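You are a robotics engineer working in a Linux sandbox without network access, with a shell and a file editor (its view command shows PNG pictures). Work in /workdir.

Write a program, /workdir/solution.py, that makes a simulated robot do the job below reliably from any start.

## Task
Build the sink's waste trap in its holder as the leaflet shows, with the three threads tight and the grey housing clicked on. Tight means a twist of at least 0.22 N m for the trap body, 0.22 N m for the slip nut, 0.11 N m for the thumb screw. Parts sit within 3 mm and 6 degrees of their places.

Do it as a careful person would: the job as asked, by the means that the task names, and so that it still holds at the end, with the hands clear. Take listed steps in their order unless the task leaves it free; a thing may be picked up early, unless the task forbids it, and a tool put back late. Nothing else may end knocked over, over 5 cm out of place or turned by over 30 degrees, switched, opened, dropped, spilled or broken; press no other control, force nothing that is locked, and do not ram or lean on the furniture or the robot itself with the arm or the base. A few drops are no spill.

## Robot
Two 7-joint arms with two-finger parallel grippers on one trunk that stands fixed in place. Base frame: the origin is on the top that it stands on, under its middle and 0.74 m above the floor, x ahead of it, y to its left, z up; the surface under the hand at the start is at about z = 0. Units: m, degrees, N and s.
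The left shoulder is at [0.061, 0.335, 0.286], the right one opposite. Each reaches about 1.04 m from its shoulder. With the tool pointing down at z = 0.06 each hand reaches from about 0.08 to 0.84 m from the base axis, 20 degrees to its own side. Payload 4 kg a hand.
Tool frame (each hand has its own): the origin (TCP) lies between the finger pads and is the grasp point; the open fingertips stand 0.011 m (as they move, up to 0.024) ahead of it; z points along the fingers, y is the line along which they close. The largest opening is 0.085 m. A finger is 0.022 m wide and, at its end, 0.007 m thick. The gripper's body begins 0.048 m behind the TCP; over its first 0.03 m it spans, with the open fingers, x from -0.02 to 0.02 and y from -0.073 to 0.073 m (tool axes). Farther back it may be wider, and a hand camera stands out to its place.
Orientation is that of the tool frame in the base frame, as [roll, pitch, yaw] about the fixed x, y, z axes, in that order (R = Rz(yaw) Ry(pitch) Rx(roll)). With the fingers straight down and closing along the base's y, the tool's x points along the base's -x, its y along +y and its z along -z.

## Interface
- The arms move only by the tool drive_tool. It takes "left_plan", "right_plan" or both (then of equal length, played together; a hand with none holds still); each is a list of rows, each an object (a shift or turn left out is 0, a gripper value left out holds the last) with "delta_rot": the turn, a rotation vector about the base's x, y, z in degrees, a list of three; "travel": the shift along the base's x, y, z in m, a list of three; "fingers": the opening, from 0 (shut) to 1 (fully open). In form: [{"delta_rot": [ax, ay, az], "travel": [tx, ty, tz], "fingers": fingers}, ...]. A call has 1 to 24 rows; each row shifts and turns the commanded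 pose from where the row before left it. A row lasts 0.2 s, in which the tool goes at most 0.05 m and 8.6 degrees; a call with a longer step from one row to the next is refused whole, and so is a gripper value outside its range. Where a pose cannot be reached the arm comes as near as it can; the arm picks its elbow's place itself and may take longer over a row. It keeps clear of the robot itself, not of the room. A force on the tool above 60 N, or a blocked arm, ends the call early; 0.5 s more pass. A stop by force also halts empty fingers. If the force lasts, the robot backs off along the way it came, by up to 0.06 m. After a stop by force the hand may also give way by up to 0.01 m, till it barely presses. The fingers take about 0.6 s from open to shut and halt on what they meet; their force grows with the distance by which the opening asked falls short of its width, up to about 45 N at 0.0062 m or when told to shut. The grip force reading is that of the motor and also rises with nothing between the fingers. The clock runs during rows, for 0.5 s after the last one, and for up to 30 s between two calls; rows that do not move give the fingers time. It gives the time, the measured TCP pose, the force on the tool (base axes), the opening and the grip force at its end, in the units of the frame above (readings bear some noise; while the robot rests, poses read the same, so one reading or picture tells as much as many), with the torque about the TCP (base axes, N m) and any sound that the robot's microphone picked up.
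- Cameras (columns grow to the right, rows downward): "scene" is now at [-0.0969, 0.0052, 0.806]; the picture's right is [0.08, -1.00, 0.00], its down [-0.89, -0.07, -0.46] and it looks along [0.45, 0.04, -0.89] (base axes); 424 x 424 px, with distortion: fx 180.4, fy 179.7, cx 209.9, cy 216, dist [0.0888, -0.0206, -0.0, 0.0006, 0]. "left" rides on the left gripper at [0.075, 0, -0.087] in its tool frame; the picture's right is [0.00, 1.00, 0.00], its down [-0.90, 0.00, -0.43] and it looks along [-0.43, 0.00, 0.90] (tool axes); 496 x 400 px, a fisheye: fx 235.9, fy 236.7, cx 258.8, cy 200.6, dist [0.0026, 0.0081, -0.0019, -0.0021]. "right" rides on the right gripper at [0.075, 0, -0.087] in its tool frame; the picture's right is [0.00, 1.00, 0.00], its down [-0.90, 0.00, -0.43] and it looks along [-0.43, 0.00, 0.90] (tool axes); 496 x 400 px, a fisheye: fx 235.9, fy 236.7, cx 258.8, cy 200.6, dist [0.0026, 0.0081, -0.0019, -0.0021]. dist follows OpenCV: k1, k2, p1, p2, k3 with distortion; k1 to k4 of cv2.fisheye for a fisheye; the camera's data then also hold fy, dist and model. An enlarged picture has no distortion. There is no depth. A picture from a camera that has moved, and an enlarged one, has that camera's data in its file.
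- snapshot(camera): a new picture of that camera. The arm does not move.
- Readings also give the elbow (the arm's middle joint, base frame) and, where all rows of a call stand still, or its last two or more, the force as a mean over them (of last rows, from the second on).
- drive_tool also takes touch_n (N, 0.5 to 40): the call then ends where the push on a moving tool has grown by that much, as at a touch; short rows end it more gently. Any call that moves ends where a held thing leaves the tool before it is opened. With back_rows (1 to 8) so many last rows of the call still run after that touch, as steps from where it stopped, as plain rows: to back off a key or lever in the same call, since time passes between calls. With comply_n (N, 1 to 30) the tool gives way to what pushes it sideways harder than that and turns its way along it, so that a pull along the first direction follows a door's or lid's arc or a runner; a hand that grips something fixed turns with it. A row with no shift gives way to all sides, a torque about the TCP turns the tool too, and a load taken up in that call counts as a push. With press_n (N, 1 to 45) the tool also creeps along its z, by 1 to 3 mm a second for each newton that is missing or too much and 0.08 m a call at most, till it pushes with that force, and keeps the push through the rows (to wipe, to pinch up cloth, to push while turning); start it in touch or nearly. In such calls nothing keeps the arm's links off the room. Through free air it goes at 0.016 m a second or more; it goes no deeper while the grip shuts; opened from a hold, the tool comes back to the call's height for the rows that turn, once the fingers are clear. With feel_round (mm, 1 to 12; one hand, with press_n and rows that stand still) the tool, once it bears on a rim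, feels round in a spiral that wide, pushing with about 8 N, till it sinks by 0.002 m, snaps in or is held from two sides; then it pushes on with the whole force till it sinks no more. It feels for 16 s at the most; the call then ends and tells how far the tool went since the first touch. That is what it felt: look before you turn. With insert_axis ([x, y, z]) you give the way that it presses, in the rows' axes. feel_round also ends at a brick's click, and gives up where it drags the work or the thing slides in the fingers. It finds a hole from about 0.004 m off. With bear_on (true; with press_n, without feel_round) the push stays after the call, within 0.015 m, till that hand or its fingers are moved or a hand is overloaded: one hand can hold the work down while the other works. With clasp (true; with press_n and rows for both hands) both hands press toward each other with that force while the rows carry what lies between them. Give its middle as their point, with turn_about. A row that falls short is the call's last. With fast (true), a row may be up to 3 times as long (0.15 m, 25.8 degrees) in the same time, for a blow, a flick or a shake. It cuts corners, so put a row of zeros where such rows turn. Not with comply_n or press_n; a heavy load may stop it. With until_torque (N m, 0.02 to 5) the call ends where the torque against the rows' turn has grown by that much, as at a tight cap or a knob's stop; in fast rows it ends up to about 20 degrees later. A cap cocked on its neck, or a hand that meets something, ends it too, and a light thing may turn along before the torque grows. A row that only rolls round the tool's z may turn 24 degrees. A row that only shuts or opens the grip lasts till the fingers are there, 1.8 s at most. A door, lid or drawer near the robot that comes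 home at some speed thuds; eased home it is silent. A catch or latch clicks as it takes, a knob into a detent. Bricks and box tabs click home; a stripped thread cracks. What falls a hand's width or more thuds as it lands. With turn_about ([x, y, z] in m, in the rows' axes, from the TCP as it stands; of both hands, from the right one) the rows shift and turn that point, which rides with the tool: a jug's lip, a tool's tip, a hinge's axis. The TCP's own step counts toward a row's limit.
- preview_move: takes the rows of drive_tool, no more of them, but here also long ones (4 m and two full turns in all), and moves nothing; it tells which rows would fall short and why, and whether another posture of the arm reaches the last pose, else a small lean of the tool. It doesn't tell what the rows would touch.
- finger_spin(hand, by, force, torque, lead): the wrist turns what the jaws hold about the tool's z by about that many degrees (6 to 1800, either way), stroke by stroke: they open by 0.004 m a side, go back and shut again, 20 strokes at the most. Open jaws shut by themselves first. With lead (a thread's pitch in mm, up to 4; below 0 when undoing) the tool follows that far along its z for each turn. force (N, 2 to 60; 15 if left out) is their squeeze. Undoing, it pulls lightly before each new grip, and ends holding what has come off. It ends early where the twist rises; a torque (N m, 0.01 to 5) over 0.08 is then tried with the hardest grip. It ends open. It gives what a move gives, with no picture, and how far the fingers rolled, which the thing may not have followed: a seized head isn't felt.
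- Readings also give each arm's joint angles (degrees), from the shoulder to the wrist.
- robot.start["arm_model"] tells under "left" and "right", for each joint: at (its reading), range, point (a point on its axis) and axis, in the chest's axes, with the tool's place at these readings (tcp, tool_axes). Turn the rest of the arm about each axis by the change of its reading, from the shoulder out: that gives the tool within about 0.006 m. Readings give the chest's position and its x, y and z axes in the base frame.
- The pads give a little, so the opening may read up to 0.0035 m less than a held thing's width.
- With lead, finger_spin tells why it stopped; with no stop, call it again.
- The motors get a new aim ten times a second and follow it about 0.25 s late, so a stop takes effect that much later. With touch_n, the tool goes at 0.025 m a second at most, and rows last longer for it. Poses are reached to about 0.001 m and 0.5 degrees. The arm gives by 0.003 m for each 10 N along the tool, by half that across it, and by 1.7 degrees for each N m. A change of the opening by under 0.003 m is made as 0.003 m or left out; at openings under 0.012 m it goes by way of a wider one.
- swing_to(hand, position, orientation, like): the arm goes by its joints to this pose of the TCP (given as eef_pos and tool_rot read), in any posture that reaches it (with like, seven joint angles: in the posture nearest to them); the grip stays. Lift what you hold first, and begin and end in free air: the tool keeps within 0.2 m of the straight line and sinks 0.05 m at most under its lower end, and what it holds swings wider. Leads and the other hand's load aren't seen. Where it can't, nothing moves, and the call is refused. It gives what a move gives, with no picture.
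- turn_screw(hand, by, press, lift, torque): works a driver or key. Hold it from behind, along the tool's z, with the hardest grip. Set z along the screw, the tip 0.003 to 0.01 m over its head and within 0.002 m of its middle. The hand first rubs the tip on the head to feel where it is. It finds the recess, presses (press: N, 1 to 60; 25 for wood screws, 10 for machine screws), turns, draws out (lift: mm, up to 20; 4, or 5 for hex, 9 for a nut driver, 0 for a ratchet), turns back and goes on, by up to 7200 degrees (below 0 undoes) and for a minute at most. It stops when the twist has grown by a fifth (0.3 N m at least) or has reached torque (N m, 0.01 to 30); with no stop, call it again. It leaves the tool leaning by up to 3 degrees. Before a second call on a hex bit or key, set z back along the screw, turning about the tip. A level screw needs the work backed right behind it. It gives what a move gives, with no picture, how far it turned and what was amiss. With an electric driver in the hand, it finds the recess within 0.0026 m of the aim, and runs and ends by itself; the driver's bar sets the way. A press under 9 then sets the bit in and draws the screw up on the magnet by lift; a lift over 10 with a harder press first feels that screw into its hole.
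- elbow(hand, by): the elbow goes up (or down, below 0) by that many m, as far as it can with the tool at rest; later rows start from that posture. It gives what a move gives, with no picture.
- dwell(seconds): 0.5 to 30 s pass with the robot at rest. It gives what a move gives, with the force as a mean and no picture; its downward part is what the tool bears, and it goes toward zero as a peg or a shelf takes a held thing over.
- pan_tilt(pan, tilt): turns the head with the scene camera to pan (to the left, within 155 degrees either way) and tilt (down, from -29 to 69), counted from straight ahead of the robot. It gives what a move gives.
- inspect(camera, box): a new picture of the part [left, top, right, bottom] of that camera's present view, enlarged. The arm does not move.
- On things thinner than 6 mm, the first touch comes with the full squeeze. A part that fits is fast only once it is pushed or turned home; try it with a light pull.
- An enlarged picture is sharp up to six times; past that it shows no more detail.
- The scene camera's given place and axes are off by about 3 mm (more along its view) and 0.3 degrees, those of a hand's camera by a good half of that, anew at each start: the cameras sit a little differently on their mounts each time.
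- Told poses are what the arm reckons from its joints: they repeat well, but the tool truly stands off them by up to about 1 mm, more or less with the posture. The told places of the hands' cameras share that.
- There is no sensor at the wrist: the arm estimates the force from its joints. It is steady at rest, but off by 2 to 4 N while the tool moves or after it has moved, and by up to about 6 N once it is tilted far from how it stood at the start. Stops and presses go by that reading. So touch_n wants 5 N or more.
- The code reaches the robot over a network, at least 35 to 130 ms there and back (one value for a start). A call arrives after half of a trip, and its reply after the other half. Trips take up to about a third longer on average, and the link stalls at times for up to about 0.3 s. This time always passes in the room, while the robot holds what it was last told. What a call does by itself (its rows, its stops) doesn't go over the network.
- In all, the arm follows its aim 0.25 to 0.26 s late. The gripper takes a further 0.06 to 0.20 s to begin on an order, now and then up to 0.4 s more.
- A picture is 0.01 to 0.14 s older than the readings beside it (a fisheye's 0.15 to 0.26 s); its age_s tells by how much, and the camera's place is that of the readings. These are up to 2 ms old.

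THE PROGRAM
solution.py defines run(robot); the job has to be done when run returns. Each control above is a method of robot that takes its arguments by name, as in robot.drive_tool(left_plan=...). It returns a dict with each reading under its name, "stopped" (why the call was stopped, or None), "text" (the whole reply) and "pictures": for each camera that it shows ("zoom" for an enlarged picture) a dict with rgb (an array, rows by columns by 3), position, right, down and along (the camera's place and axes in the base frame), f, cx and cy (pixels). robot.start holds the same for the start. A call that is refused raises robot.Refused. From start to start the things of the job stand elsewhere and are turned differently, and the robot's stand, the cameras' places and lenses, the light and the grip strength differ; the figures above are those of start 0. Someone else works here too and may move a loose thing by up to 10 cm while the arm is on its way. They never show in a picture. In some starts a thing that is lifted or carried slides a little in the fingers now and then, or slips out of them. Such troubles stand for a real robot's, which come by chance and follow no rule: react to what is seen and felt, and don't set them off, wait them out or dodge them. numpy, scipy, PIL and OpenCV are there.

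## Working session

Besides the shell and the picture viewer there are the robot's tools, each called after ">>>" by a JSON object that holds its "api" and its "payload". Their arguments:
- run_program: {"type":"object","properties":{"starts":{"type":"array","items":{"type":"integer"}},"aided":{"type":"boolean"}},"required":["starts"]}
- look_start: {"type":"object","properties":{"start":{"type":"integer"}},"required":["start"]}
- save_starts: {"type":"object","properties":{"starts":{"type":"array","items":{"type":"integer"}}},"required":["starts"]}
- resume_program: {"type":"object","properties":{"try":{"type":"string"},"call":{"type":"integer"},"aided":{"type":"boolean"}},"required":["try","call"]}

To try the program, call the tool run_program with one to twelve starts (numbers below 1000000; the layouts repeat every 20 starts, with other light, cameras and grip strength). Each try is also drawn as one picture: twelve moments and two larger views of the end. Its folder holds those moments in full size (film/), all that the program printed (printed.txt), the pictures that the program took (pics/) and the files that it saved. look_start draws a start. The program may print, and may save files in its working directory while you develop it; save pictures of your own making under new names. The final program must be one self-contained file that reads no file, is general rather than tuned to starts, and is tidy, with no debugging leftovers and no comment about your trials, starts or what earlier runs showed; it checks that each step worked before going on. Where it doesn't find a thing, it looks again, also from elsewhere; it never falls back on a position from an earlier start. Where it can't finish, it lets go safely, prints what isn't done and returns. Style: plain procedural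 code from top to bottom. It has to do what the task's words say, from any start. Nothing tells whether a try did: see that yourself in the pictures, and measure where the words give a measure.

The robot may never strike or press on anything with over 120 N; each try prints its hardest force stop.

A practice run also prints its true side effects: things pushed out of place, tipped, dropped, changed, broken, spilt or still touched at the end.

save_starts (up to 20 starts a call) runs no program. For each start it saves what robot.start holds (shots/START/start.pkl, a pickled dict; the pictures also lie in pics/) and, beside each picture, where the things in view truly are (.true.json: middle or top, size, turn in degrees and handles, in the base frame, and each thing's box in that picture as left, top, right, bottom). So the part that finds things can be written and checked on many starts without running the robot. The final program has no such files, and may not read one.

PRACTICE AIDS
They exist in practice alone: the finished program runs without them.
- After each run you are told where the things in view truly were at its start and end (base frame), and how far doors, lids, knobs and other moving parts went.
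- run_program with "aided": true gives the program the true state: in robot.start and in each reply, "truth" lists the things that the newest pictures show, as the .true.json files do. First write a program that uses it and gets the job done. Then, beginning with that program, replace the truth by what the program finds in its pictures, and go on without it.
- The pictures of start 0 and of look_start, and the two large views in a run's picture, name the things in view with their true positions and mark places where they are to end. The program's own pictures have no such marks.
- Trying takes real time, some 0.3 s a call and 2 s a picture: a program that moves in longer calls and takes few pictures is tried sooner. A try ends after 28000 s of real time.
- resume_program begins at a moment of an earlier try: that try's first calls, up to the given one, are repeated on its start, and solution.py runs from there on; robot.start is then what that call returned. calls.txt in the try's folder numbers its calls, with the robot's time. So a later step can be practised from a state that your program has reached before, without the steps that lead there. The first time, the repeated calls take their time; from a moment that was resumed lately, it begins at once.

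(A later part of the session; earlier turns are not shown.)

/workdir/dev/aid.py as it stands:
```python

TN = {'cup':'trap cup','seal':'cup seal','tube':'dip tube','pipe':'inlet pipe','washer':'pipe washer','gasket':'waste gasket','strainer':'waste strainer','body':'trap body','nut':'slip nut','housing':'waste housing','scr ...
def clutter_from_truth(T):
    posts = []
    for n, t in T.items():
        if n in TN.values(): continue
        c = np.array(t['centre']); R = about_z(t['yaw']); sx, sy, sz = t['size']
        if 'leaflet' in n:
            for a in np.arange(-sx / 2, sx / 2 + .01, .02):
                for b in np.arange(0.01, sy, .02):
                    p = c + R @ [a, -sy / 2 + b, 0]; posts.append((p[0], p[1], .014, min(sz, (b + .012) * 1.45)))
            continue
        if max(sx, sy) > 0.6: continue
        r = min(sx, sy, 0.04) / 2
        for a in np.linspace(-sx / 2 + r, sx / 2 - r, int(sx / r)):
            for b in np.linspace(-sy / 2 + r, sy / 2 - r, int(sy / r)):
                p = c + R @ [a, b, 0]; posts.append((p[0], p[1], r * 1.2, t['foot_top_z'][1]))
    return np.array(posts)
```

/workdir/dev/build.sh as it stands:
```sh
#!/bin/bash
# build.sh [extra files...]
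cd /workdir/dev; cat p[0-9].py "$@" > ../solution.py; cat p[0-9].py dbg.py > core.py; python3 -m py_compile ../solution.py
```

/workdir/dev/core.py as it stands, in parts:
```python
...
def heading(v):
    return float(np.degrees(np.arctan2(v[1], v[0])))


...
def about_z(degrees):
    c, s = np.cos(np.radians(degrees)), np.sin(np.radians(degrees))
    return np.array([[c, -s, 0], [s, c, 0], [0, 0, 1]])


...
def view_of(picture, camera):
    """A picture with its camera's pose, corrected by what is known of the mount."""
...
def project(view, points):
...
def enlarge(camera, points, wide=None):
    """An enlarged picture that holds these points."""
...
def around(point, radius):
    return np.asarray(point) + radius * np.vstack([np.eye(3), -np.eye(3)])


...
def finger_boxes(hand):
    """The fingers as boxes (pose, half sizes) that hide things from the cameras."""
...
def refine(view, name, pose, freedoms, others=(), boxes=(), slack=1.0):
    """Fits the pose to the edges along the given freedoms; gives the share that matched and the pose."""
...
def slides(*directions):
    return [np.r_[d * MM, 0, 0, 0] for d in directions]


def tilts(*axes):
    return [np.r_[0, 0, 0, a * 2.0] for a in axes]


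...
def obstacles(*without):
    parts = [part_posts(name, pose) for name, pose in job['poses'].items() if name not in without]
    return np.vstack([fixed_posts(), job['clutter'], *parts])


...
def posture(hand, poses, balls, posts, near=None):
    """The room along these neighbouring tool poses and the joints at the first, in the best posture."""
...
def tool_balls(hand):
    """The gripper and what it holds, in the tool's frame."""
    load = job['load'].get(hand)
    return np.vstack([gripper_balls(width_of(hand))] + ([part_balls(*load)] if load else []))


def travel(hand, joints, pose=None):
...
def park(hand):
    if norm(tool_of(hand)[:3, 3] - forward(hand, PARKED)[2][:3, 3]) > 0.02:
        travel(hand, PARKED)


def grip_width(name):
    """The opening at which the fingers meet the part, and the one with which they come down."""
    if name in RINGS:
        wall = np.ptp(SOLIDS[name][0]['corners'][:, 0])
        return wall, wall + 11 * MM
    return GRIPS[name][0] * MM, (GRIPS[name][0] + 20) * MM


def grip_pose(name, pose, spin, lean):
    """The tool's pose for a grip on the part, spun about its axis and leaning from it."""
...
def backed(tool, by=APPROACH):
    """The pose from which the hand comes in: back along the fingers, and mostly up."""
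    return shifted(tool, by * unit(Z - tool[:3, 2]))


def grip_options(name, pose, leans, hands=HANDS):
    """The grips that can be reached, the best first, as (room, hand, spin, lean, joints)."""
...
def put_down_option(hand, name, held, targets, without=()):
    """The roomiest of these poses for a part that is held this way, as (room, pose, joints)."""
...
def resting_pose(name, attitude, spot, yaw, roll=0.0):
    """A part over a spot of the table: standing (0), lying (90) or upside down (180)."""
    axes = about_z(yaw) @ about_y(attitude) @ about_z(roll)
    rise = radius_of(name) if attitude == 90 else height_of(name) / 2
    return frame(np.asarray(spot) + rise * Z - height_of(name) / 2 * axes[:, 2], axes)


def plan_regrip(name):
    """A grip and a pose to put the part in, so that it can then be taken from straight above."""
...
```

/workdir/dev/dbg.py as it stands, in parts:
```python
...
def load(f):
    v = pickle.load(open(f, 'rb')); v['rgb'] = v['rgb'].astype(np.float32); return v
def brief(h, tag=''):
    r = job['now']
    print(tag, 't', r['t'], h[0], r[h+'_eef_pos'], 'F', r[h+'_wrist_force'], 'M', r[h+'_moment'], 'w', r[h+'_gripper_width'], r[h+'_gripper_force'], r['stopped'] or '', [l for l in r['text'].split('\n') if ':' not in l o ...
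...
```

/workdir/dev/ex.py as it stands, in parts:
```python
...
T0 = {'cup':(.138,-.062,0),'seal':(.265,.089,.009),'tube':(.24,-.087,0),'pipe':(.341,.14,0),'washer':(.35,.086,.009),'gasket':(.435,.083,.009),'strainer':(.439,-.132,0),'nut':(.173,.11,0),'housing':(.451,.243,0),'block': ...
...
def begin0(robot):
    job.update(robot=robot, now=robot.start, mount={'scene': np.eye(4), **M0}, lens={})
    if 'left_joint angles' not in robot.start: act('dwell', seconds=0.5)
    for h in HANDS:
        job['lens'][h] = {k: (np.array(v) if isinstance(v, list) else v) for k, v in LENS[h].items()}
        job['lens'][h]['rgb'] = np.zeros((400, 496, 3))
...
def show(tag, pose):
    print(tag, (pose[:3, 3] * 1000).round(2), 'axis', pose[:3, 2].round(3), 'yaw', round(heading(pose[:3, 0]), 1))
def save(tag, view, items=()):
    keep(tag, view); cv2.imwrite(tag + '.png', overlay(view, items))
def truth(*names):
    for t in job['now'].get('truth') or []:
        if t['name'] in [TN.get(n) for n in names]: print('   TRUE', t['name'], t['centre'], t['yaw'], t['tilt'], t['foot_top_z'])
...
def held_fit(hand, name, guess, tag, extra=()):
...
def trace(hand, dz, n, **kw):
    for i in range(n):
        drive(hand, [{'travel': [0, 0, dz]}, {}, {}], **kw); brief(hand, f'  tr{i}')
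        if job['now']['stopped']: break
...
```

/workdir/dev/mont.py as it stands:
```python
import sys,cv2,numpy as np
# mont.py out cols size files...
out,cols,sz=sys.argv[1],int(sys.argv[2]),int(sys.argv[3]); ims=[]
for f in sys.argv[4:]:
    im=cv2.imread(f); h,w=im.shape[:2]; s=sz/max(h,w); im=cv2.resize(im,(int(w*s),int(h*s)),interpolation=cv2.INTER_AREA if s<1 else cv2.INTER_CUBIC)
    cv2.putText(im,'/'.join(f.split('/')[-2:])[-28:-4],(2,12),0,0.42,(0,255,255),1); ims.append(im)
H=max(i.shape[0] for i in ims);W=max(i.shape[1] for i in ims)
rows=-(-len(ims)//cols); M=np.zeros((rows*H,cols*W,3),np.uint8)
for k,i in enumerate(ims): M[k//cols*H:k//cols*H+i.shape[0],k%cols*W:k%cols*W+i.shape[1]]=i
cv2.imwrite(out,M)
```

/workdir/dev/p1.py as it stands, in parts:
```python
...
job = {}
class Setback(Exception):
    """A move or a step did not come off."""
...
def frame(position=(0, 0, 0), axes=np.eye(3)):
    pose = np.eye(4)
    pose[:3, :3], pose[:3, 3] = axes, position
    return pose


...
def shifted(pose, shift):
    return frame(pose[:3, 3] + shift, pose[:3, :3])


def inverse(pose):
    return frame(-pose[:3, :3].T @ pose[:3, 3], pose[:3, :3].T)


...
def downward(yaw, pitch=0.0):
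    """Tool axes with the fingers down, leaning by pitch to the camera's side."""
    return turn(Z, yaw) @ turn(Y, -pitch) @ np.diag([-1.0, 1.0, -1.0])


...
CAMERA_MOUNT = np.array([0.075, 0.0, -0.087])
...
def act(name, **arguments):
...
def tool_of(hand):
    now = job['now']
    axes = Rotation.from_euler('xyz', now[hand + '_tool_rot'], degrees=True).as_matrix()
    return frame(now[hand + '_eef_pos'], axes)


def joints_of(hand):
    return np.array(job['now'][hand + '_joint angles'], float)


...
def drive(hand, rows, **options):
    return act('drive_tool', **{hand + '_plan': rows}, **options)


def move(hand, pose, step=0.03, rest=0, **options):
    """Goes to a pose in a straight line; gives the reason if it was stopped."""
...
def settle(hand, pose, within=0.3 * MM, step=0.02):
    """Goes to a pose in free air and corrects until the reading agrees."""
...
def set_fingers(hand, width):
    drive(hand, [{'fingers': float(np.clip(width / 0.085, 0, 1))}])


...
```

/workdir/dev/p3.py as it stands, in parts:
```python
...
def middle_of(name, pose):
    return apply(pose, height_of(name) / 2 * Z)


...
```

```bash
cd /workdir/dev && python3 - <<'E'
import pickle
s=pickle.load(open('/workdir/shots/0/start.pkl','rb'))
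print([j['range'] for j in s['arm_model']['left']['joints']] if 'joints' in s['arm_model']['left'] else s['arm_model']['left'])
for k in range(20):
    s=pickle.load(open(f'/workdir/shots/{k}/start.pkl','rb')); p=s['pictures']['scene']
    print(k,[round(x,3) for x in p['position']],s['head pan, tilt'],round(p['f']),s['left_eef_pos'],s['right_eef_pos'],s['chest position'])
E
cat > e12.py <<'E'
def setup0(robot, placed_parts):
    begin0(robot); job['load'] = {}
    job['poses'] = {n: frame(p) for n, p in T0.items()}
    job['poses']['screw'] = resting_pose('screw', 90, (.226, .011, 0), -39 - 90)
    job['poses']['body'] = np.array([[0.0776, 0.01768, -0.99683, 0.38859], [-0.97544, -0.20538, -0.07958, -0.23612], [-0.20614, 0.97852, 0.0013, 0.02835], [0, 0, 0, 1.0]])
    for n, z in placed_parts.items(): job['poses'][n] = frame([.3492, -.05, z])
    job['clutter'] = clutter_from_truth({'trap leaflet': dict(centre=[.614, .012, .133], size=[.42, .193, .265], yaw=-88), 'flask': dict(centre=[.438, -.435, .04], size=[.052, .052, .08], yaw=0, foot_top_z=[0, .08]), 'grate': dict(centre=[.378, -.355, .04], size=[.042, .064, .014], yaw=-86, foot_top_z=[0, .014]), 'x': dict(centre=[.26, -.4, .04], size=[.05, .12, .014], yaw=0, foot_top_z=[0, .03])})
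def goto(hand, pose, *without):
    room, q = posture(hand, [pose], tool_balls(hand), obstacles(*without, *[n for n, _ in job['load'].values()]), joints_of(hand))
    if room < 0.002: raise Setback(f'no posture {room}')
    travel(hand, q, pose); drive(hand, [{}] * 3)
def refit(hand, name, pose, free, tag, rad=0.055, others=(), slack=2.0):
    v = enlarge(hand, around(middle_of(name, pose), rad)); b = finger_boxes(hand)
    q, p = refine(v, name, pose, free, others, b, slack); q, p = refine(v, name, p, free, others, b, 1)
    show(f'refit {name} {q:.2f}', p); truth(name); save(tag, v, [(name, p, others, b)]); return p
def regrip(name):
    hand, spin, lean, q, target = plan_regrip(name); print('regrip', hand, spin, lean, target[:3, 3])
    w, wo = grip_width(name); pose = job['poses'][name]
    set_fingers(hand, wo); travel(hand, q, backed(grip_pose(name, pose, spin, lean))); drive(hand, [{}] * 3)
    pose = refit(hand, name, pose, slides(X, Y) + (tilts(Z) if abs(pose[2, 2]) < .5 else []) + (tilts(pose[:3, 2]) if name == 'body' and abs(pose[2, 2]) < .5 else []), name + '_pre')
    g = grip_pose(name, pose, spin, lean); settle(hand, g); brief(hand, 'at'); set_fingers(hand, w - 0.008); brief(hand, 'grip')
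    held = inverse(tool_of(hand)) @ pose; job['load'][hand] = name, held
    move(hand, shifted(tool_of(hand), 0.05 * Z), rest=2)
    p = refit(hand, name, tool_of(hand) @ held, slides(X, Y, Z) + tilts(X, Y, Z), name + '_lifted'); held = inverse(tool_of(hand)) @ p
    room, target, q = put_down_option(hand, name, held, [target], ['block'] * (name == 'screw')); print(room)
    travel(hand, q, shifted(target, 0.04 * Z) @ inverse(held)); drive(hand, [{}] * 3)
    p = refit(hand, name, tool_of(hand) @ held, slides(X, Y, Z) + tilts(X, Y, Z), name + '_turned'); held = inverse(tool_of(hand)) @ p
    return hand, held, target
def run(robot):
    setup0(robot, {'cup': .012, 'seal': .0573, 'tube': .037})
    for k, (p, yaw, pitch) in enumerate([((.2, -.12, .16), 150, 35), ((.12, -.17, .2), 110, 25)]):
        try:
            goto('right', frame(p, downward(yaw, pitch))); save(f'clamp{k}', enlarge('right', around([0.02, 0, .08], .09)))
        except Setback as e: print(e)
    hand, held, target = regrip('body')
    settle(hand, shifted(target, 0.004 * Z) @ inverse(held)); brief(hand, 'over')
    move(hand, shifted(tool_of(hand), -0.008 * Z), 0.002, touch_n=5); brief(hand, 'down')
    set_fingers(hand, grip_width('body')[1]); job['load'] = {}
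    move(hand, backed(tool_of(hand)), rest=3)
    p = refit(hand, 'body', target, slides(X, Y) + tilts(Z), 'body_stood'); print(p.tolist())
E
./build.sh dbg.py ex.py aid.py e12.py
```

```text
{'at': [6.84, 23.31, -30.66, 91.65, 12.56, 68.5, 139.88], 'range': [[-175.0, 175.0], [-126.0, 126.0], [-175.0, 175.0], [2.0, 145.0], [-175.0, 175.0], [-117.0, 117.0], [-175.0, 175.0]], 'point': [[0.06, 0.33, -0.1283], [0.0606, 0.3353, 0.0], [0.1441, 0.3317, 0.1932], [0.2231, 0.3167, 0.3877], [0.3679, 0.1868, 0.3126], [0.4432, 0.1232, 0.2738], [0.4431, 0.1232, 0.1063]], 'axis': [[0.0, 0.0, -1.0], [0.1192, 0.9929, 0.0], [0.3929, -0.0472, 0.9184], [0.5675, 0.7982, -0.2018], [0.7119, -0.5989, -0.3667], [0.6439, 0.7651, 0.0005], [0.0002, 0.0005, -1.0]], 'slides': [False, False, False, False, False, False, False], 'tcp': [0.4431, 0.1233, -0.0358], 'tool_axes': [[-1.0, -0.0007, -0.0002], [-0.0007, 1.0, 0.0005], [0.0002, 0.0005, -1.0]]}
0 [np.float64(-0.097), np.float64(0.005), np.float64(0.806)] [4.7, 62.9] 180 [0.4432, 0.1234, 0.2499] [0.4965, -0.2212, 0.2462] [0.0, 0.0002, 0.2857]
1 [np.float64(-0.108), np.float64(0.032), np.float64(0.804)] [31.3, 64.6] 164 [0.4257, 0.6201, 0.2641] [0.3746, 0.0358, 0.3226] [0.0002, -0.0001, 0.2859]
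2 [np.float64(-0.091), np.float64(-0.004), np.float64(0.812)] [-3.0, 57.5] 183 [0.4847, 0.3117, 0.2547] [0.4314, -0.1601, 0.2752] [-0.0001, -0.0, 0.2857]
3 [np.float64(-0.097), np.float64(0.008), np.float64(0.807)] [7.4, 62.5] 200 [0.4032, 0.222, 0.3016] [0.4333, -0.1533, 0.2839] [-0.0, 0.0, 0.286]
4 [np.float64(-0.098), np.float64(0.004), np.float64(0.806)] [3.4, 63.4] 183 [0.5154, 0.1726, 0.2565] [0.4849, -0.2444, 0.2798] [-0.0, -0.0001, 0.2858]
5 [np.float64(-0.113), np.float64(0.031), np.float64(0.8)] [33.4, 68.8] 190 [0.4647, 0.4919, 0.2892] [0.3734, 0.0472, 0.3142] [0.0002, 0.0001, 0.2859]
6 [np.float64(-0.093), np.float64(0.007), np.float64(0.81)] [6.2, 59.1] 155 [0.403, 0.2216, 0.3446] [0.4287, -0.1668, 0.2839] [-0.0, -0.0001, 0.2857]
7 [np.float64(-0.096), np.float64(0.025), np.float64(0.812)] [21.6, 58.1] 185 [0.3871, 0.493, 0.3032] [0.3753, 0.03, 0.3241] [0.0001, -0.0, 0.2857]
8 [np.float64(-0.099), np.float64(-0.0), np.float64(0.804)] [-0.1, 65.1] 204 [0.427, 0.1713, 0.3482] [0.4213, -0.185, 0.3467] [-0.0001, -0.0001, 0.2856]
9 [np.float64(-0.086), np.float64(0.01), np.float64(0.818)] [7.9, 52.7] 163 [0.5072, 0.1948, 0.2533] [0.5, -0.2133, 0.2853] [0.0001, 0.0001, 0.286]
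10 [np.float64(-0.1), np.float64(0.003), np.float64(0.803)] [3.3, 65.5] 191 [0.4354, 0.1484, 0.3014] [0.4878, -0.2395, 0.2986] [0.0001, -0.0, 0.2857]
11 [np.float64(-0.097), np.float64(0.004), np.float64(0.806)] [3.5, 62.9] 189 [0.5856, 0.41, 0.2463] [0.4493, -0.097, 0.2519] [0.0, -0.0, 0.2857]
12 [np.float64(-0.1), np.float64(0.02), np.float64(0.806)] [18.1, 62.7] 180 [0.4318, 0.6163, 0.2904] [0.3691, 0.0733, 0.3516] [-0.0, -0.0, 0.2858]
13 [np.float64(-0.089), np.float64(0.01), np.float64(0.815)] [8.1, 55.2] 207 [0.4189, 0.1894, 0.3401] [0.4287, -0.1672, 0.271] [0.0001, 0.0001, 0.286]
14 [np.float64(-0.103), np.float64(-0.002), np.float64(0.801)] [-1.4, 67.7] 200 [0.3968, 0.233, 0.2897] [0.4515, -0.0871, 0.2488] [-0.0001, -0.0, 0.2856]
15 [np.float64(-0.097), np.float64(0.007), np.float64(0.806)] [6.4, 62.7] 166 [0.4233, 0.1796, 0.3476] [0.4293, -0.1646, 0.299] [-0.0002, 0.0001, 0.2859]
16 [np.float64(-0.104), np.float64(0.004), np.float64(0.8)] [4.2, 68.8] 154 [0.4514, 0.0869, 0.3142] [0.4418, -0.3169, 0.2715] [0.0, 0.0, 0.2858]
17 [np.float64(-0.09), np.float64(-0.011), np.float64(0.814)] [-8.7, 55.9] 184 [0.4489, 0.101, 0.2995] [0.4568, -0.2947, 0.2893] [0.0, 0.0001, 0.2857]
18 [np.float64(-0.109), np.float64(0.023), np.float64(0.8)] [24.4, 68.8] 202 [0.4331, 0.6154, 0.3] [0.3756, 0.0157, 0.2576] [-0.0, -0.0001, 0.2858]
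19 [np.float64(-0.092), np.float64(-0.01), np.float64(0.812)] [-8.3, 58.2] 178 [0.4406, 0.1322, 0.2491] [0.4253, -0.1761, 0.3327] [-0.0001, 0.0002, 0.2858]
```

>>> {"api": "resume_program", "payload": {"try": "015_start0", "call": 133, "aided": true}}

```text
start 0: the program ran to its end; ended at 278 s after 23 calls; force stops 0; side effects: none; picture: runs/016_start0/film.png
truly, at the start (base frame, m): trap cup middle [0.138, -0.062, 0.031], turned -163.0 degrees; cup seal middle [0.265, 0.089, 0.011], turned -92.0 degrees; dip tube middle [0.24, -0.087, 0.03], turned 105.0 degrees; inlet pipe middle [0.341, 0.14, 0.048], turned -9.0 degrees; pipe washer middle [0.35, 0.086, 0.012], turned -92.0 degrees; waste gasket middle [0.435, 0.083, 0.011], turned -92.0 degrees; waste strainer middle [0.439, -0.132, 0.006], turned 93.0 degrees; trap body middle [0.347, -0.256, 0.025], turned -86.0 degrees; slip nut middle [0.173, 0.11, 0.012], turned 148.0 degrees; waste housing middle [0.451, 0.243, 0.023], turned -177.0 degrees; thumb screw middle [0.226, 0.011, 0.01], turned -39.0 degrees; trap leaflet middle [0.614, 0.012, 0.133], turned -88.0 degrees; seal rest middle [0.35, 0.086, 0.005], turned -92.0 degrees; soap grate middle [0.378, -0.355, 0.007], turned -86.0 degrees; short flask middle [0.438, -0.435, 0.04], turned -90.0 degrees; screw block middle [0.288, 0.265, 0.011], turned -90.0 degrees
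truly, at the end (base frame, m): trap cup middle [0.349, -0.05, 0.043], turned 90.0 degrees; cup seal middle [0.348, -0.049, 0.059], turned -93.0 degrees; dip tube middle [0.349, -0.05, 0.067], turned 105.0 degrees; inlet pipe middle [0.341, 0.14, 0.048], turned -9.0 degrees; pipe washer middle [0.35, 0.086, 0.012], turned -92.0 degrees; waste gasket middle [0.435, 0.083, 0.011], turned -92.0 degrees; waste strainer middle [0.439, -0.132, 0.006], turned 93.0 degrees; trap body middle [0.286, -0.225, 0.025], turned 0.0 degrees; slip nut middle [0.173, 0.11, 0.012], turned 148.0 degrees; waste housing middle [0.451, 0.243, 0.023], turned -177.0 degrees; thumb screw middle [0.226, 0.011, 0.01], turned -39.0 degrees; black pump head middle [0.265, -0.36, 0.009], turned -90.0 degrees; soap grate middle [0.378, -0.355, 0.007], turned -86.0 degrees; black collar middle [0.258, -0.435, 0.013], turned -90.0 degrees; neck seal middle [0.343, -0.445, 0.005], turned -90.0 degrees; short flask middle [0.438, -0.435, 0.04], turned -90.0 degrees
no posture -1.0
regrip right 281.8962713359003 135 [ 0.27   -0.184   0.0284]
refit body 0.58 [ 388.09 -235.31   28.35] axis [-0.997 -0.083  0.001] yaw -85.2
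   TRUE trap body [0.347, -0.256, 0.025] -86.0 90 [-0.012, 0.062]
at t 259.1 r [0.3263, -0.2409, 0.0386] F [-1.1, -1.7, -0.1] M [0.15, -0.01, -0.14] w 0.0607 0.1  []
grip t 260.3 r [0.3265, -0.2408, 0.0387] F [-1.0, -1.6, 0.0] M [0.13, -0.04, -0.12] w 0.0559 45.0  []
refit body 0.63 [ 387.48 -235.23   77.99] axis [-0.997 -0.082 -0.009] yaw -85.2
   TRUE trap body [0.347, -0.256, 0.075] -86.0 90 [0.038, 0.112]
0.02416629551062713
refit body 0.60 [ 270.47 -184.69   68.95] axis [-0.001 -1.    -0.   ] yaw -0.0
   TRUE trap body [0.287, -0.226, 0.066] 0.0 89 [0.029, 0.103]
over t 273.0 r [0.2707, -0.2443, 0.0441] F [-0.3, 0.3, -1.3] M [-0.44, -0.17, 0.06] w 0.0555 44.6  []
down t 274.7 r [0.2706, -0.2444, 0.0387] F [-1.8, -0.3, 0.2] M [-0.21, -0.23, 0.49] w 0.0555 44.9 stopped in row 5 (right hand): the force on the tool changed by as much as was asked; the commanded pose now lies on the row's line, as far along as the tool got ["stopped in row 5 (right hand): the force on the tool changed by as much as was asked; the commanded pose now lies on the row's line, as far along as the tool got"]
refit body 0.58 [ 269.43 -183.58   28.4 ] axis [ 0.011 -1.     0.   ] yaw 0.6
   TRUE trap body [0.286, -0.225, 0.025] 0.0 90 [-0.012, 0.062]
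[[0.9784605887722653, 0.20612748412859705, 0.011239951345449105, 0.26943172160890644], [0.010998544192007985, 0.002317009258615652, -0.9999368297516361, -0.18358447629656308], [-0.20614050607556378, 0.9785224022754466, 6.123233995736767e-17, 0.028399999999999995], [0.0, 0.0, 0.0, 1.0]]
```

```bash
cd /workdir/runs/016_start0 && tail -2 calls.txt && python3 ../../dev/mont.py /tmp/m.png 3 496 clamp*.png body_pre.png body_lifted.png body_turned.png body_stood.png
```

```text
155 277.9 s drive_tool
156 278.0 s inspect
```

View /tmp/m.png

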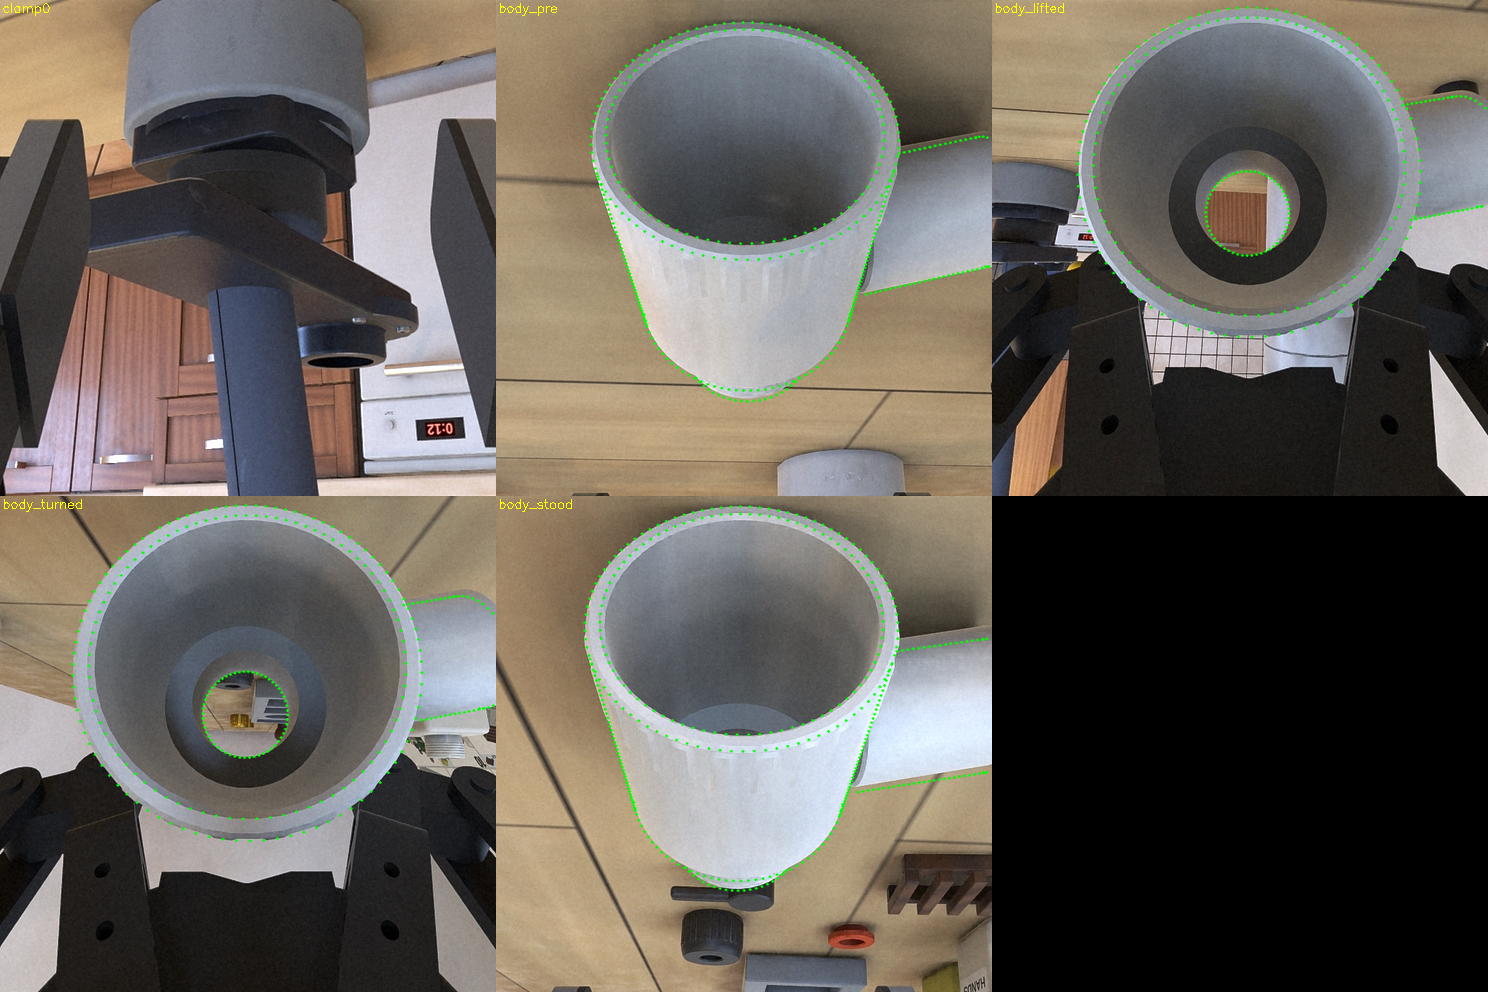

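```bash
cd /workdir/dev && cat > e13.py <<'E'
def run(robot):
    setup0(robot, {'cup': .012, 'seal': .0573, 'tube': .037})
    job['poses']['body'] = np.array([[0.97846, 0.20613, 0.01124, 0.26943], [0.011, 0.00232, -0.99994, -0.18358], [-0.20614, 0.97852, 0, 0.0284], [0, 0, 0, 1.0]])
    hand, held, target = regrip('body')
    settle(hand, shifted(target, 0.004 * Z) @ inverse(held)); brief(hand, 'over')
    move(hand, shifted(tool_of(hand), -0.008 * Z), 0.002, touch_n=5); brief(hand, 'down')
    set_fingers(hand, grip_width('body')[1]); job['load'] = {}
    move(hand, backed(tool_of(hand)), rest=3)
    p = refit(hand, 'body', target, slides(X, Y) + tilts(Z), 'body_stood'); print(p.tolist()); job['poses']['body'] = p
    set_fingers(hand, .085)
    for k, (cam, yaw, pitch) in enumerate([((.17, -.17, .17), 120, 30), ((.25, 0.03, .22), 180, 20), ((.1, -.2, .25), 100, 20)]):
        try:
            R = downward(yaw, pitch); goto('right', frame(cam - R @ CAMERA_MOUNT, R)); save(f'clamp{k}', enlarge('right', around([0.04, 0, .08], .07)))
        except Setback as e: print(e)
    park('right'); park('left')
    act('pan_tilt', pan=0, tilt=69); w = view_of(act('snapshot', camera='scene')['pictures']['scene'], 'scene'); save('wide', w)
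    save('clamp_s', enlarge('scene', around([0.04, 0, .08], .1), w))
E
./build.sh dbg.py ex.py aid.py <(sed '/^def run/,$d' e12.py) e13.py
```

```text
(no output)
```

>>> {"api": "resume_program", "payload": {"try": "016_start0", "call": 156, "aided": true}}

```text
start 0: the program ran to its end; ended at 339 s after 37 calls; force stops 0; side effects: none; picture: runs/017_start0/film.png
truly, at the start (base frame, m): trap cup middle [0.138, -0.062, 0.031], turned -163.0 degrees; cup seal middle [0.265, 0.089, 0.011], turned -92.0 degrees; dip tube middle [0.24, -0.087, 0.03], turned 105.0 degrees; inlet pipe middle [0.341, 0.14, 0.048], turned -9.0 degrees; pipe washer middle [0.35, 0.086, 0.012], turned -92.0 degrees; waste gasket middle [0.435, 0.083, 0.011], turned -92.0 degrees; waste strainer middle [0.439, -0.132, 0.006], turned 93.0 degrees; trap body middle [0.347, -0.256, 0.025], turned -86.0 degrees; slip nut middle [0.173, 0.11, 0.012], turned 148.0 degrees; waste housing middle [0.451, 0.243, 0.023], turned -177.0 degrees; thumb screw middle [0.226, 0.011, 0.01], turned -39.0 degrees; trap leaflet middle [0.614, 0.012, 0.133], turned -88.0 degrees; seal rest middle [0.35, 0.086, 0.005], turned -92.0 degrees; soap grate middle [0.378, -0.355, 0.007], turned -86.0 degrees; short flask middle [0.438, -0.435, 0.04], turned -90.0 degrees; screw block middle [0.288, 0.265, 0.011], turned -90.0 degrees
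truly, at the end (base frame, m): trap cup middle [0.349, -0.05, 0.043], turned 90.0 degrees; cup seal middle [0.348, -0.049, 0.059], turned -93.0 degrees; dip tube middle [0.349, -0.05, 0.067], turned 105.0 degrees; inlet pipe middle [0.341, 0.14, 0.048], turned -9.0 degrees; pipe washer middle [0.35, 0.086, 0.012], turned -92.0 degrees; waste gasket middle [0.435, 0.083, 0.011], turned -92.0 degrees; waste strainer middle [0.439, -0.132, 0.006], turned 93.0 degrees; trap body middle [0.294, -0.242, 0.025], turned -10.0 degrees; slip nut middle [0.173, 0.11, 0.012], turned 148.0 degrees; waste housing middle [0.451, 0.243, 0.023], turned -177.0 degrees; thumb screw middle [0.226, 0.011, 0.01], turned -39.0 degrees; bamboo tray middle [0.308, 0.75, 0.018], turned -90.0 degrees; stone stand middle [0.323, -0.632, 0.011], turned -90.0 degrees; black collar middle [0.258, -0.435, 0.013], turned -90.0 degrees; tall flask middle [0.438, -0.835, 0.055], turned -90.0 degrees; bristle head middle [0.443, -0.735, 0.023], turned -90.0 degrees
regrip right 281.8962713359003 45 [ 0.27 -0.2   0.  ]
refit body 0.64 [ 271.53 -183.27   28.4 ] axis [ 0.006 -1.    -0.   ] yaw 0.3
   TRUE trap body [0.286, -0.225, 0.025] 0.0 90 [-0.012, 0.062]
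at t 298.1 r [0.2713, -0.2689, 0.0384] F [-0.6, -3.0, 1.4] M [0.28, -0.01, -0.08] w 0.0603 0.2  []
grip t 299.9 r [0.2713, -0.2689, 0.0384] F [-0.5, -2.9, 1.5] M [0.26, 0.01, -0.08] w 0.04 44.2  []
refit body 0.11 [ 266.99 -187.02   76.84] axis [ 0.014 -0.987  0.162] yaw -1.2
   TRUE trap body [0.295, -0.241, 0.025] -11.0 90 [-0.012, 0.062]
0.024886765638371767
refit body 0.18 [ 281.28 -204.08   39.11] axis [-0.134 -0.015  0.991] yaw 5.0
   TRUE trap body [0.295, -0.241, 0.025] -11.0 90 [-0.012, 0.062]
over t 317.5 r [0.2739, -0.1965, 0.0874] F [-0.3, 0.4, 0.3] M [-0.32, -0.34, 0.15] w 0.0318 0.1  []
down t 319.3 r [0.2746, -0.1953, 0.0818] F [0.0, -2.3, 0.3] M [0.13, -0.08, 0.21] w 0.0318 0.1 stopped in row 5 (right hand): the force on the tool changed by as much as was asked; the commanded pose now lies on the row's line, as far along as the tool got ["stopped in row 5 (right hand): the force on the tool changed by as much as was asked; the commanded pose now lies on the row's line, as far along as the tool got"]
refit body 0.05 [ 269.98 -205.92    0.  ] axis [0. 0. 1.] yaw 13.7
   TRUE trap body [0.294, -0.242, 0.025] -10.0 90 [-0.012, 0.062]
[[0.971698616779717, -0.2362240422742459, 0.0, 0.26998455461204074], [0.23622404227424587, 0.971698616779717, 0.0, -0.20591954695481296], [0.0, 0.0, 0.9999999999999998, 1.3877787807814457e-17], [0.0, 0.0, 0.0, 1.0]]
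no posture -1.0
no posture -1.0
```

```bash
cd /workdir/runs/017_start0 && tail -38 calls.txt | head -16 && python3 ../../dev/mont.py /tmp/m.png 3 496 body_pre.png body_lifted.png clamp*.png wide.png
```

```text
156 278.0 s inspect
157 278.8 s drive_tool
158 280.1 s swing_to
159 284.2 s swing_to
160 288.2 s swing_to
161 289.3 s swing_to
162 290.4 s drive_tool
163 290.5 s inspect
164 292.6 s drive_tool
165 294.0 s drive_tool
166 295.4 s drive_tool
167 296.8 s drive_tool
168 298.1 s drive_tool
169 299.9 s drive_tool
170 301.1 s drive_tool
171 301.2 s inspect
```

View /tmp/m.png

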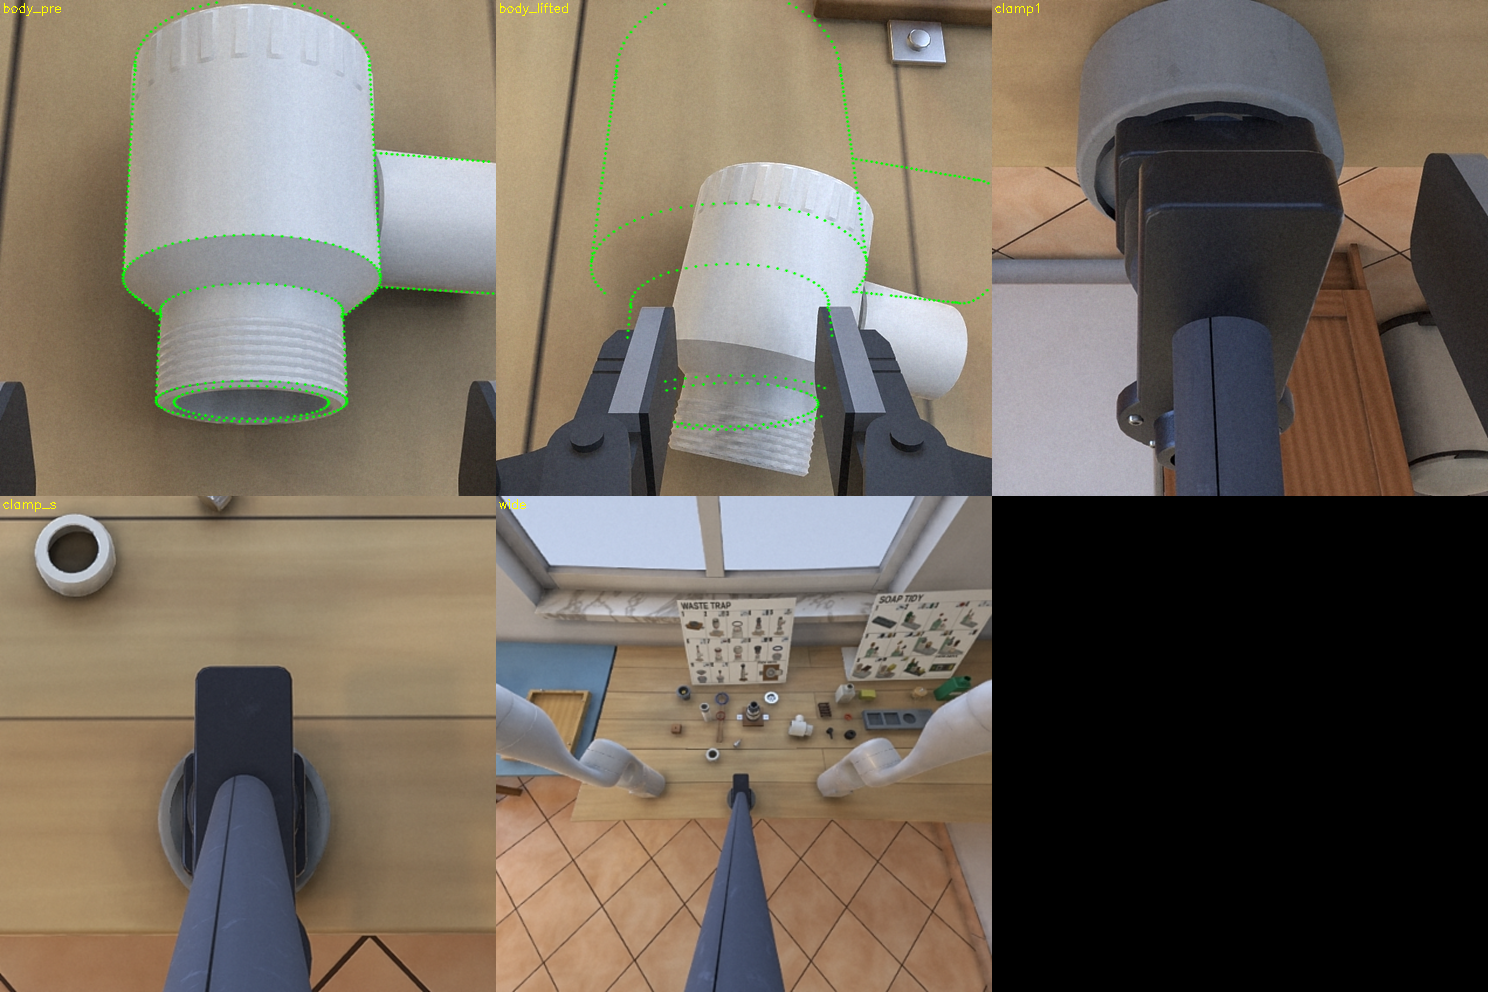

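```bash
cd /workdir/dev && cat > e14.py <<'E'
def run(robot):
    setup0(robot, {'cup': .012, 'seal': .0573, 'tube': .037}); h = 'right'
    c = np.array([.2715, -.235, .028])
    save('g0', enlarge(h, around(c, .055))); truth('body')
    for k in range(5):
        drive(h, [{'travel': [0, 0, 0.012]}]); brief(h, 'lift')
        save(f'g{k+1}', enlarge(h, around(c + [0, 0, .012 * (k + 1)], .055))); truth('body')
E
sed -i '/^def run/,$d' e12.py; mv e12.py ey.py; ./build.sh dbg.py ex.py aid.py ey.py e14.py
```

```text
(no output)
```

>>> {"api": "resume_program", "payload": {"try": "017_start0", "call": 169, "aided": true}}

```text
start 0: the program ran to its end; ended at 304 s after 11 calls; force stops 0; side effects: trap body is still touched; picture: runs/018_start0/film.png
truly, at the start (base frame, m): trap cup middle [0.138, -0.062, 0.031], turned -163.0 degrees; cup seal middle [0.265, 0.089, 0.011], turned -92.0 degrees; dip tube middle [0.24, -0.087, 0.03], turned 105.0 degrees; inlet pipe middle [0.341, 0.14, 0.048], turned -9.0 degrees; pipe washer middle [0.35, 0.086, 0.012], turned -92.0 degrees; waste gasket middle [0.435, 0.083, 0.011], turned -92.0 degrees; waste strainer middle [0.439, -0.132, 0.006], turned 93.0 degrees; trap body middle [0.347, -0.256, 0.025], turned -86.0 degrees; slip nut middle [0.173, 0.11, 0.012], turned 148.0 degrees; waste housing middle [0.451, 0.243, 0.023], turned -177.0 degrees; thumb screw middle [0.226, 0.011, 0.01], turned -39.0 degrees; trap leaflet middle [0.614, 0.012, 0.133], turned -88.0 degrees; seal rest middle [0.35, 0.086, 0.005], turned -92.0 degrees; soap grate middle [0.378, -0.355, 0.007], turned -86.0 degrees; short flask middle [0.438, -0.435, 0.04], turned -90.0 degrees; screw block middle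 [0.288, 0.265, 0.011], turned -90.0 degrees
truly, at the end (base frame, m): trap cup middle [0.349, -0.05, 0.043], turned 90.0 degrees; cup seal middle [0.348, -0.049, 0.059], turned -93.0 degrees; dip tube middle [0.349, -0.05, 0.067], turned 105.0 degrees; inlet pipe middle [0.341, 0.14, 0.048], turned -9.0 degrees; pipe washer middle [0.35, 0.086, 0.012], turned -92.0 degrees; waste gasket middle [0.435, 0.083, 0.011], turned -92.0 degrees; waste strainer middle [0.439, -0.132, 0.006], turned 93.0 degrees; trap body middle [0.287, -0.224, 0.084], turned 1.0 degrees; slip nut middle [0.173, 0.11, 0.012], turned 148.0 degrees; waste housing middle [0.451, 0.243, 0.023], turned -177.0 degrees; thumb screw middle [0.226, 0.011, 0.01], turned -39.0 degrees; soap grate middle [0.378, -0.355, 0.007], turned -86.0 degrees; black collar middle [0.258, -0.435, 0.013], turned -90.0 degrees; short flask middle [0.438, -0.435, 0.04], turned -90.0 degrees; soap block middle [0.443, -0.535, 0.014], turned -6.0 degrees; bamboo tray middle [0.308, 0.75, 0.018], turned -90.0 degrees
   TRUE trap body [0.287, -0.225, 0.025] 1.0 90 [-0.012, 0.062]
lift t 300.8 r [0.2716, -0.2688, 0.0506] F [-0.6, -1.7, 0.0] M [0.07, -0.13, -0.19] w 0.04 44.2  []
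   TRUE trap body [0.287, -0.224, 0.037] 1.0 90 [0.0, 0.074]
lift t 301.6 r [0.2716, -0.2687, 0.0623] F [-0.4, -2.0, -0.3] M [0.26, -0.06, -0.11] w 0.04 44.0  []
   TRUE trap body [0.287, -0.225, 0.049] 1.0 90 [0.011, 0.086]
lift t 302.5 r [0.2714, -0.2692, 0.0743] F [-0.7, -2.4, -1.1] M [0.49, -0.16, -0.2] w 0.04 43.6  []
   TRUE trap body [0.287, -0.225, 0.061] 1.0 90 [0.024, 0.098]
lift t 303.4 r [0.272, -0.2697, 0.0859] F [-0.5, -2.0, 1.4] M [0.01, 0.02, -0.23] w 0.04 43.7  []
   TRUE trap body [0.287, -0.225, 0.072] 1.0 90 [0.035, 0.109]
lift t 304.2 r [0.2717, -0.2687, 0.0984] F [0.4, -1.4, -2.0] M [0.24, -0.02, -0.03] w 0.04 43.9  []
   TRUE trap body [0.287, -0.224, 0.084] 1.0 90 [0.047, 0.121]
```

```bash
cd /workdir/dev && cat > e14.py <<'E'
def run(robot):
    setup0(robot, {'cup': .012, 'seal': .0573, 'tube': .037}); h = 'right'
    c = np.array([.2715, -.235, .028])
    move(h, shifted(tool_of(h), 0.05 * Z), rest=2); print(job['now']['text']); print([k for k in job['now']])
    save('g1', enlarge(h, around(c, .055))); truth('body')
E
./build.sh dbg.py ex.py aid.py ey.py e14.py
```

```text
(no output)
```

>>> {"api": "resume_program", "payload": {"try": "017_start0", "call": 169, "aided": true}}

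```text
start 0: the program ran to its end; ended at 301 s after 2 calls; force stops 0; side effects: trap body is still touched; picture: runs/019_start0/film.png
truly, at the start (base frame, m): trap cup middle [0.138, -0.062, 0.031], turned -163.0 degrees; cup seal middle [0.265, 0.089, 0.011], turned -92.0 degrees; dip tube middle [0.24, -0.087, 0.03], turned 105.0 degrees; inlet pipe middle [0.341, 0.14, 0.048], turned -9.0 degrees; pipe washer middle [0.35, 0.086, 0.012], turned -92.0 degrees; waste gasket middle [0.435, 0.083, 0.011], turned -92.0 degrees; waste strainer middle [0.439, -0.132, 0.006], turned 93.0 degrees; trap body middle [0.347, -0.256, 0.025], turned -86.0 degrees; slip nut middle [0.173, 0.11, 0.012], turned 148.0 degrees; waste housing middle [0.451, 0.243, 0.023], turned -177.0 degrees; thumb screw middle [0.226, 0.011, 0.01], turned -39.0 degrees; trap leaflet middle [0.614, 0.012, 0.133], turned -88.0 degrees; seal rest middle [0.35, 0.086, 0.005], turned -92.0 degrees; soap grate middle [0.378, -0.355, 0.007], turned -86.0 degrees; short flask middle [0.438, -0.435, 0.04], turned -90.0 degrees; screw block middle [0.288, 0.265, 0.011], turned -90.0 degrees
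truly, at the end (base frame, m): trap cup middle [0.349, -0.05, 0.043], turned 90.0 degrees; cup seal middle [0.348, -0.049, 0.059], turned -93.0 degrees; dip tube middle [0.349, -0.05, 0.067], turned 105.0 degrees; inlet pipe middle [0.341, 0.14, 0.048], turned -9.0 degrees; pipe washer middle [0.35, 0.086, 0.012], turned -92.0 degrees; waste gasket middle [0.435, 0.083, 0.011], turned -92.0 degrees; waste strainer middle [0.439, -0.132, 0.006], turned 93.0 degrees; trap body middle [0.287, -0.225, 0.074], turned 1.0 degrees; slip nut middle [0.173, 0.11, 0.012], turned 148.0 degrees; waste housing middle [0.451, 0.243, 0.023], turned -177.0 degrees; thumb screw middle [0.226, 0.011, 0.01], turned -39.0 degrees; soap grate middle [0.378, -0.355, 0.007], turned -86.0 degrees; black collar middle [0.258, -0.435, 0.013], turned -90.0 degrees; short flask middle [0.438, -0.435, 0.04], turned -90.0 degrees; soap block middle [0.443, -0.535, 0.014], turned -6.0 degrees; bamboo tray middle [0.308, 0.75, 0.018], turned -90.0 degrees
t: 301.2
left_eef_pos: [0.1573, 0.6942, 0.3095]
left_tool_rot: [179.9, 0.1, 74.8]
left_wrist_force: [-0.7, -2.3, -0.5]
left_mean force: [-0.75, -2.46, -0.55]
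left_moment: [0.34, -0.28, -0.27]
left_gripper_width: 0.0159
left_gripper_force: 0.2
left_joint angles: [-70.6, 10.0, 5.6, 95.0, -1.1, 75.1, 1.7]
left_elbow: [0.0791, 0.4009, 0.7001]
right_eef_pos: [0.2715, -0.269, 0.0881]
right_tool_rot: [174.7, -44.9, 94.4]
right_wrist_force: [0.1, -1.4, -0.1]
right_mean force: [-0.06, -1.33, 0.48]
right_moment: [0.11, -0.03, -0.04]
right_gripper_width: 0.04
right_gripper_force: 43.9
right_joint angles: [-42.0, 37.5, -4.6, 142.5, 127.1, -43.0, 2.8]
right_elbow: [0.2461, -0.5049, 0.6201]
right joints allow a turn about the tool's z of: [220.0, -230.0]
chest position: [0.0, 0.0002, 0.2857]
chest axes: [[1.0, 0.0, 0.0], [0.0, 1.0, 0.0], [0.0, 0.0, 1.0]]
head pan, tilt: [4.7, 62.9]
['stopped', 'text', 't', 'left_eef_pos', 'left_tool_rot', 'left_wrist_force', 'left_mean force', 'left_moment', 'left_gripper_width', 'left_gripper_force', 'left_joint angles', 'left_elbow', 'right_eef_pos', 'right_tool_rot', 'right_wrist_force', 'right_mean force', 'right_moment', 'right_gripper_width', 'right_gripper_force', 'right_joint angles', 'right_elbow', "right joints allow a turn about the tool's z of", 'chest position', 'chest axes', 'head pan, tilt', 'truth', 'pictures', 'arm_model']
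   TRUE trap body [0.287, -0.225, 0.074] 1.0 90 [0.037, 0.112]
```

```bash
cd /workdir/dev && python3 - <<'E'
from core import *
from scipy.optimize import least_squares
D='/workdir/runs/017_start0/'
a=load(D+'clamp_s.pkl'); b=load(D+'clamp1.pkl')
def tri(pa,pb):
    r=least_squares(lambda p:np.r_[project(a,p)-pa,project(b,p)-pb],[.07,0,.1]); return r.x.round(4),r.fun.round(1)
print(tri((208,145),(247,207)))
x=tri((208,145),(247,207))[0][0]
r=least_squares(lambda p:project(b,np.array([x,p[0],p[1]]))-(238,152),[0,.08]); print(r.x)
r=least_squares(lambda p:project(a,np.array([p[0],p[1],.1]))-(168,160),[0,.08]); print(r.x)
print(tri((206,238),(220,317)))
r=least_squares(lambda p:project(b,np.array([.05,p[0],p[1]]))-(225,88),[0,.05]); print('drum top',r.x)
r=least_squares(lambda p:project(a,np.array([p[0],p[1],.045]))-(135,275),[0,.08]); print(r.x)
E
cat > e15.py <<'E'
def run(robot):
    setup0(robot, {'cup': .012, 'seal': .0573, 'tube': .037}); hand = 'right'; name = 'body'
    move(hand, shifted(tool_of(hand), 0.0 * Z), rest=2)
    pose = np.array([[0.97846, 0.20613, 0.006, 0.2715], [0.006, 0.00232, -0.99994, -0.18327], [-0.20614, 0.97852, 0, 0.0284], [0, 0, 0, 1.0]])
    held = inverse(tool_of(hand)) @ pose; job['load'][hand] = name, held
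    move(hand, shifted(tool_of(hand), 0.05 * Z), 0.015, rest=2); brief(hand, 'lifted')
    room, target, q = put_down_option(hand, name, held, [frame((.27, -.2, 0), about_z(y)) for y in range(0, 360, 30)]); print(room)
    travel(hand, q, shifted(target, 0.04 * Z) @ inverse(held)); drive(hand, [{}] * 3); brief(hand, 'turned')
    p = refit(hand, name, tool_of(hand) @ held, slides(X, Y, Z) + tilts(X, Y, Z), name + '_turned'); held = inverse(tool_of(hand)) @ p
    settle(hand, shifted(target, 0.004 * Z) @ inverse(held)); brief(hand, 'over')
    move(hand, shifted(tool_of(hand), -0.008 * Z), 0.002, touch_n=5); brief(hand, 'down')
    set_fingers(hand, grip_width('body')[1]); job['load'] = {}
    move(hand, backed(tool_of(hand)), rest=3)
    p = refit(hand, 'body', target, slides(X, Y) + tilts(Z), 'body_stood'); job['poses']['body'] = p
    room, hand, spin, lean, q = grip_options('body', p, (0,), ['right'])[0]
    travel(hand, q, backed(grip_pose(name, p, spin, 0))); drive(hand, [{}] * 3)
    p = refit(hand, name, p, slides(X, Y) + tilts(Z), name + '_pre')
    settle(hand, grip_pose(name, p, spin, 0)); set_fingers(hand, 0.032); brief(hand, 'grip')
    held = inverse(tool_of(hand)) @ p; job['load'][hand] = name, held
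    move(hand, shifted(tool_of(hand), 0.05 * Z), 0.015, rest=2); brief(hand, 'lifted')
    tg = frame((.3494, -.0493, .0), about_z(heading(p[:3, 0]) - heading(tool_of(hand)[:3, 0]) + 180))
    goto(hand, shifted(tg, .11 * Z) @ inverse(held))
    C = frame([.34944, -.04933, .0117])
    held, _ = held_fit(hand, name, held, 'body_hover', [('cup', C)])
    settle(hand, shifted(tg, .08 * Z) @ inverse(held))
    held, _ = held_fit(hand, name, held, 'body_hover2', [('cup', C)])
    settle(hand, shifted(tg, .077 * Z) @ inverse(held)); print(held.tolist())
    trace(hand, -0.002, 10, touch_n=6)
    held_fit(hand, name, held, 'body_down', [('cup', C)])
E
./build.sh dbg.py ex.py aid.py ey.py e15.py
```

```text
(array([0.0745, 0.0029, 0.1069]), array([-1. ,  0.1,  0.4, -0. ]))
[0.0038 0.0897]
[0.0663 0.0286]
(array([0.0139, 0.005 , 0.1071]), array([-2.5,  0.2,  1.2, -0.1]))
drum top [0.0021 0.0455]
[-0.0005  0.0522]
```

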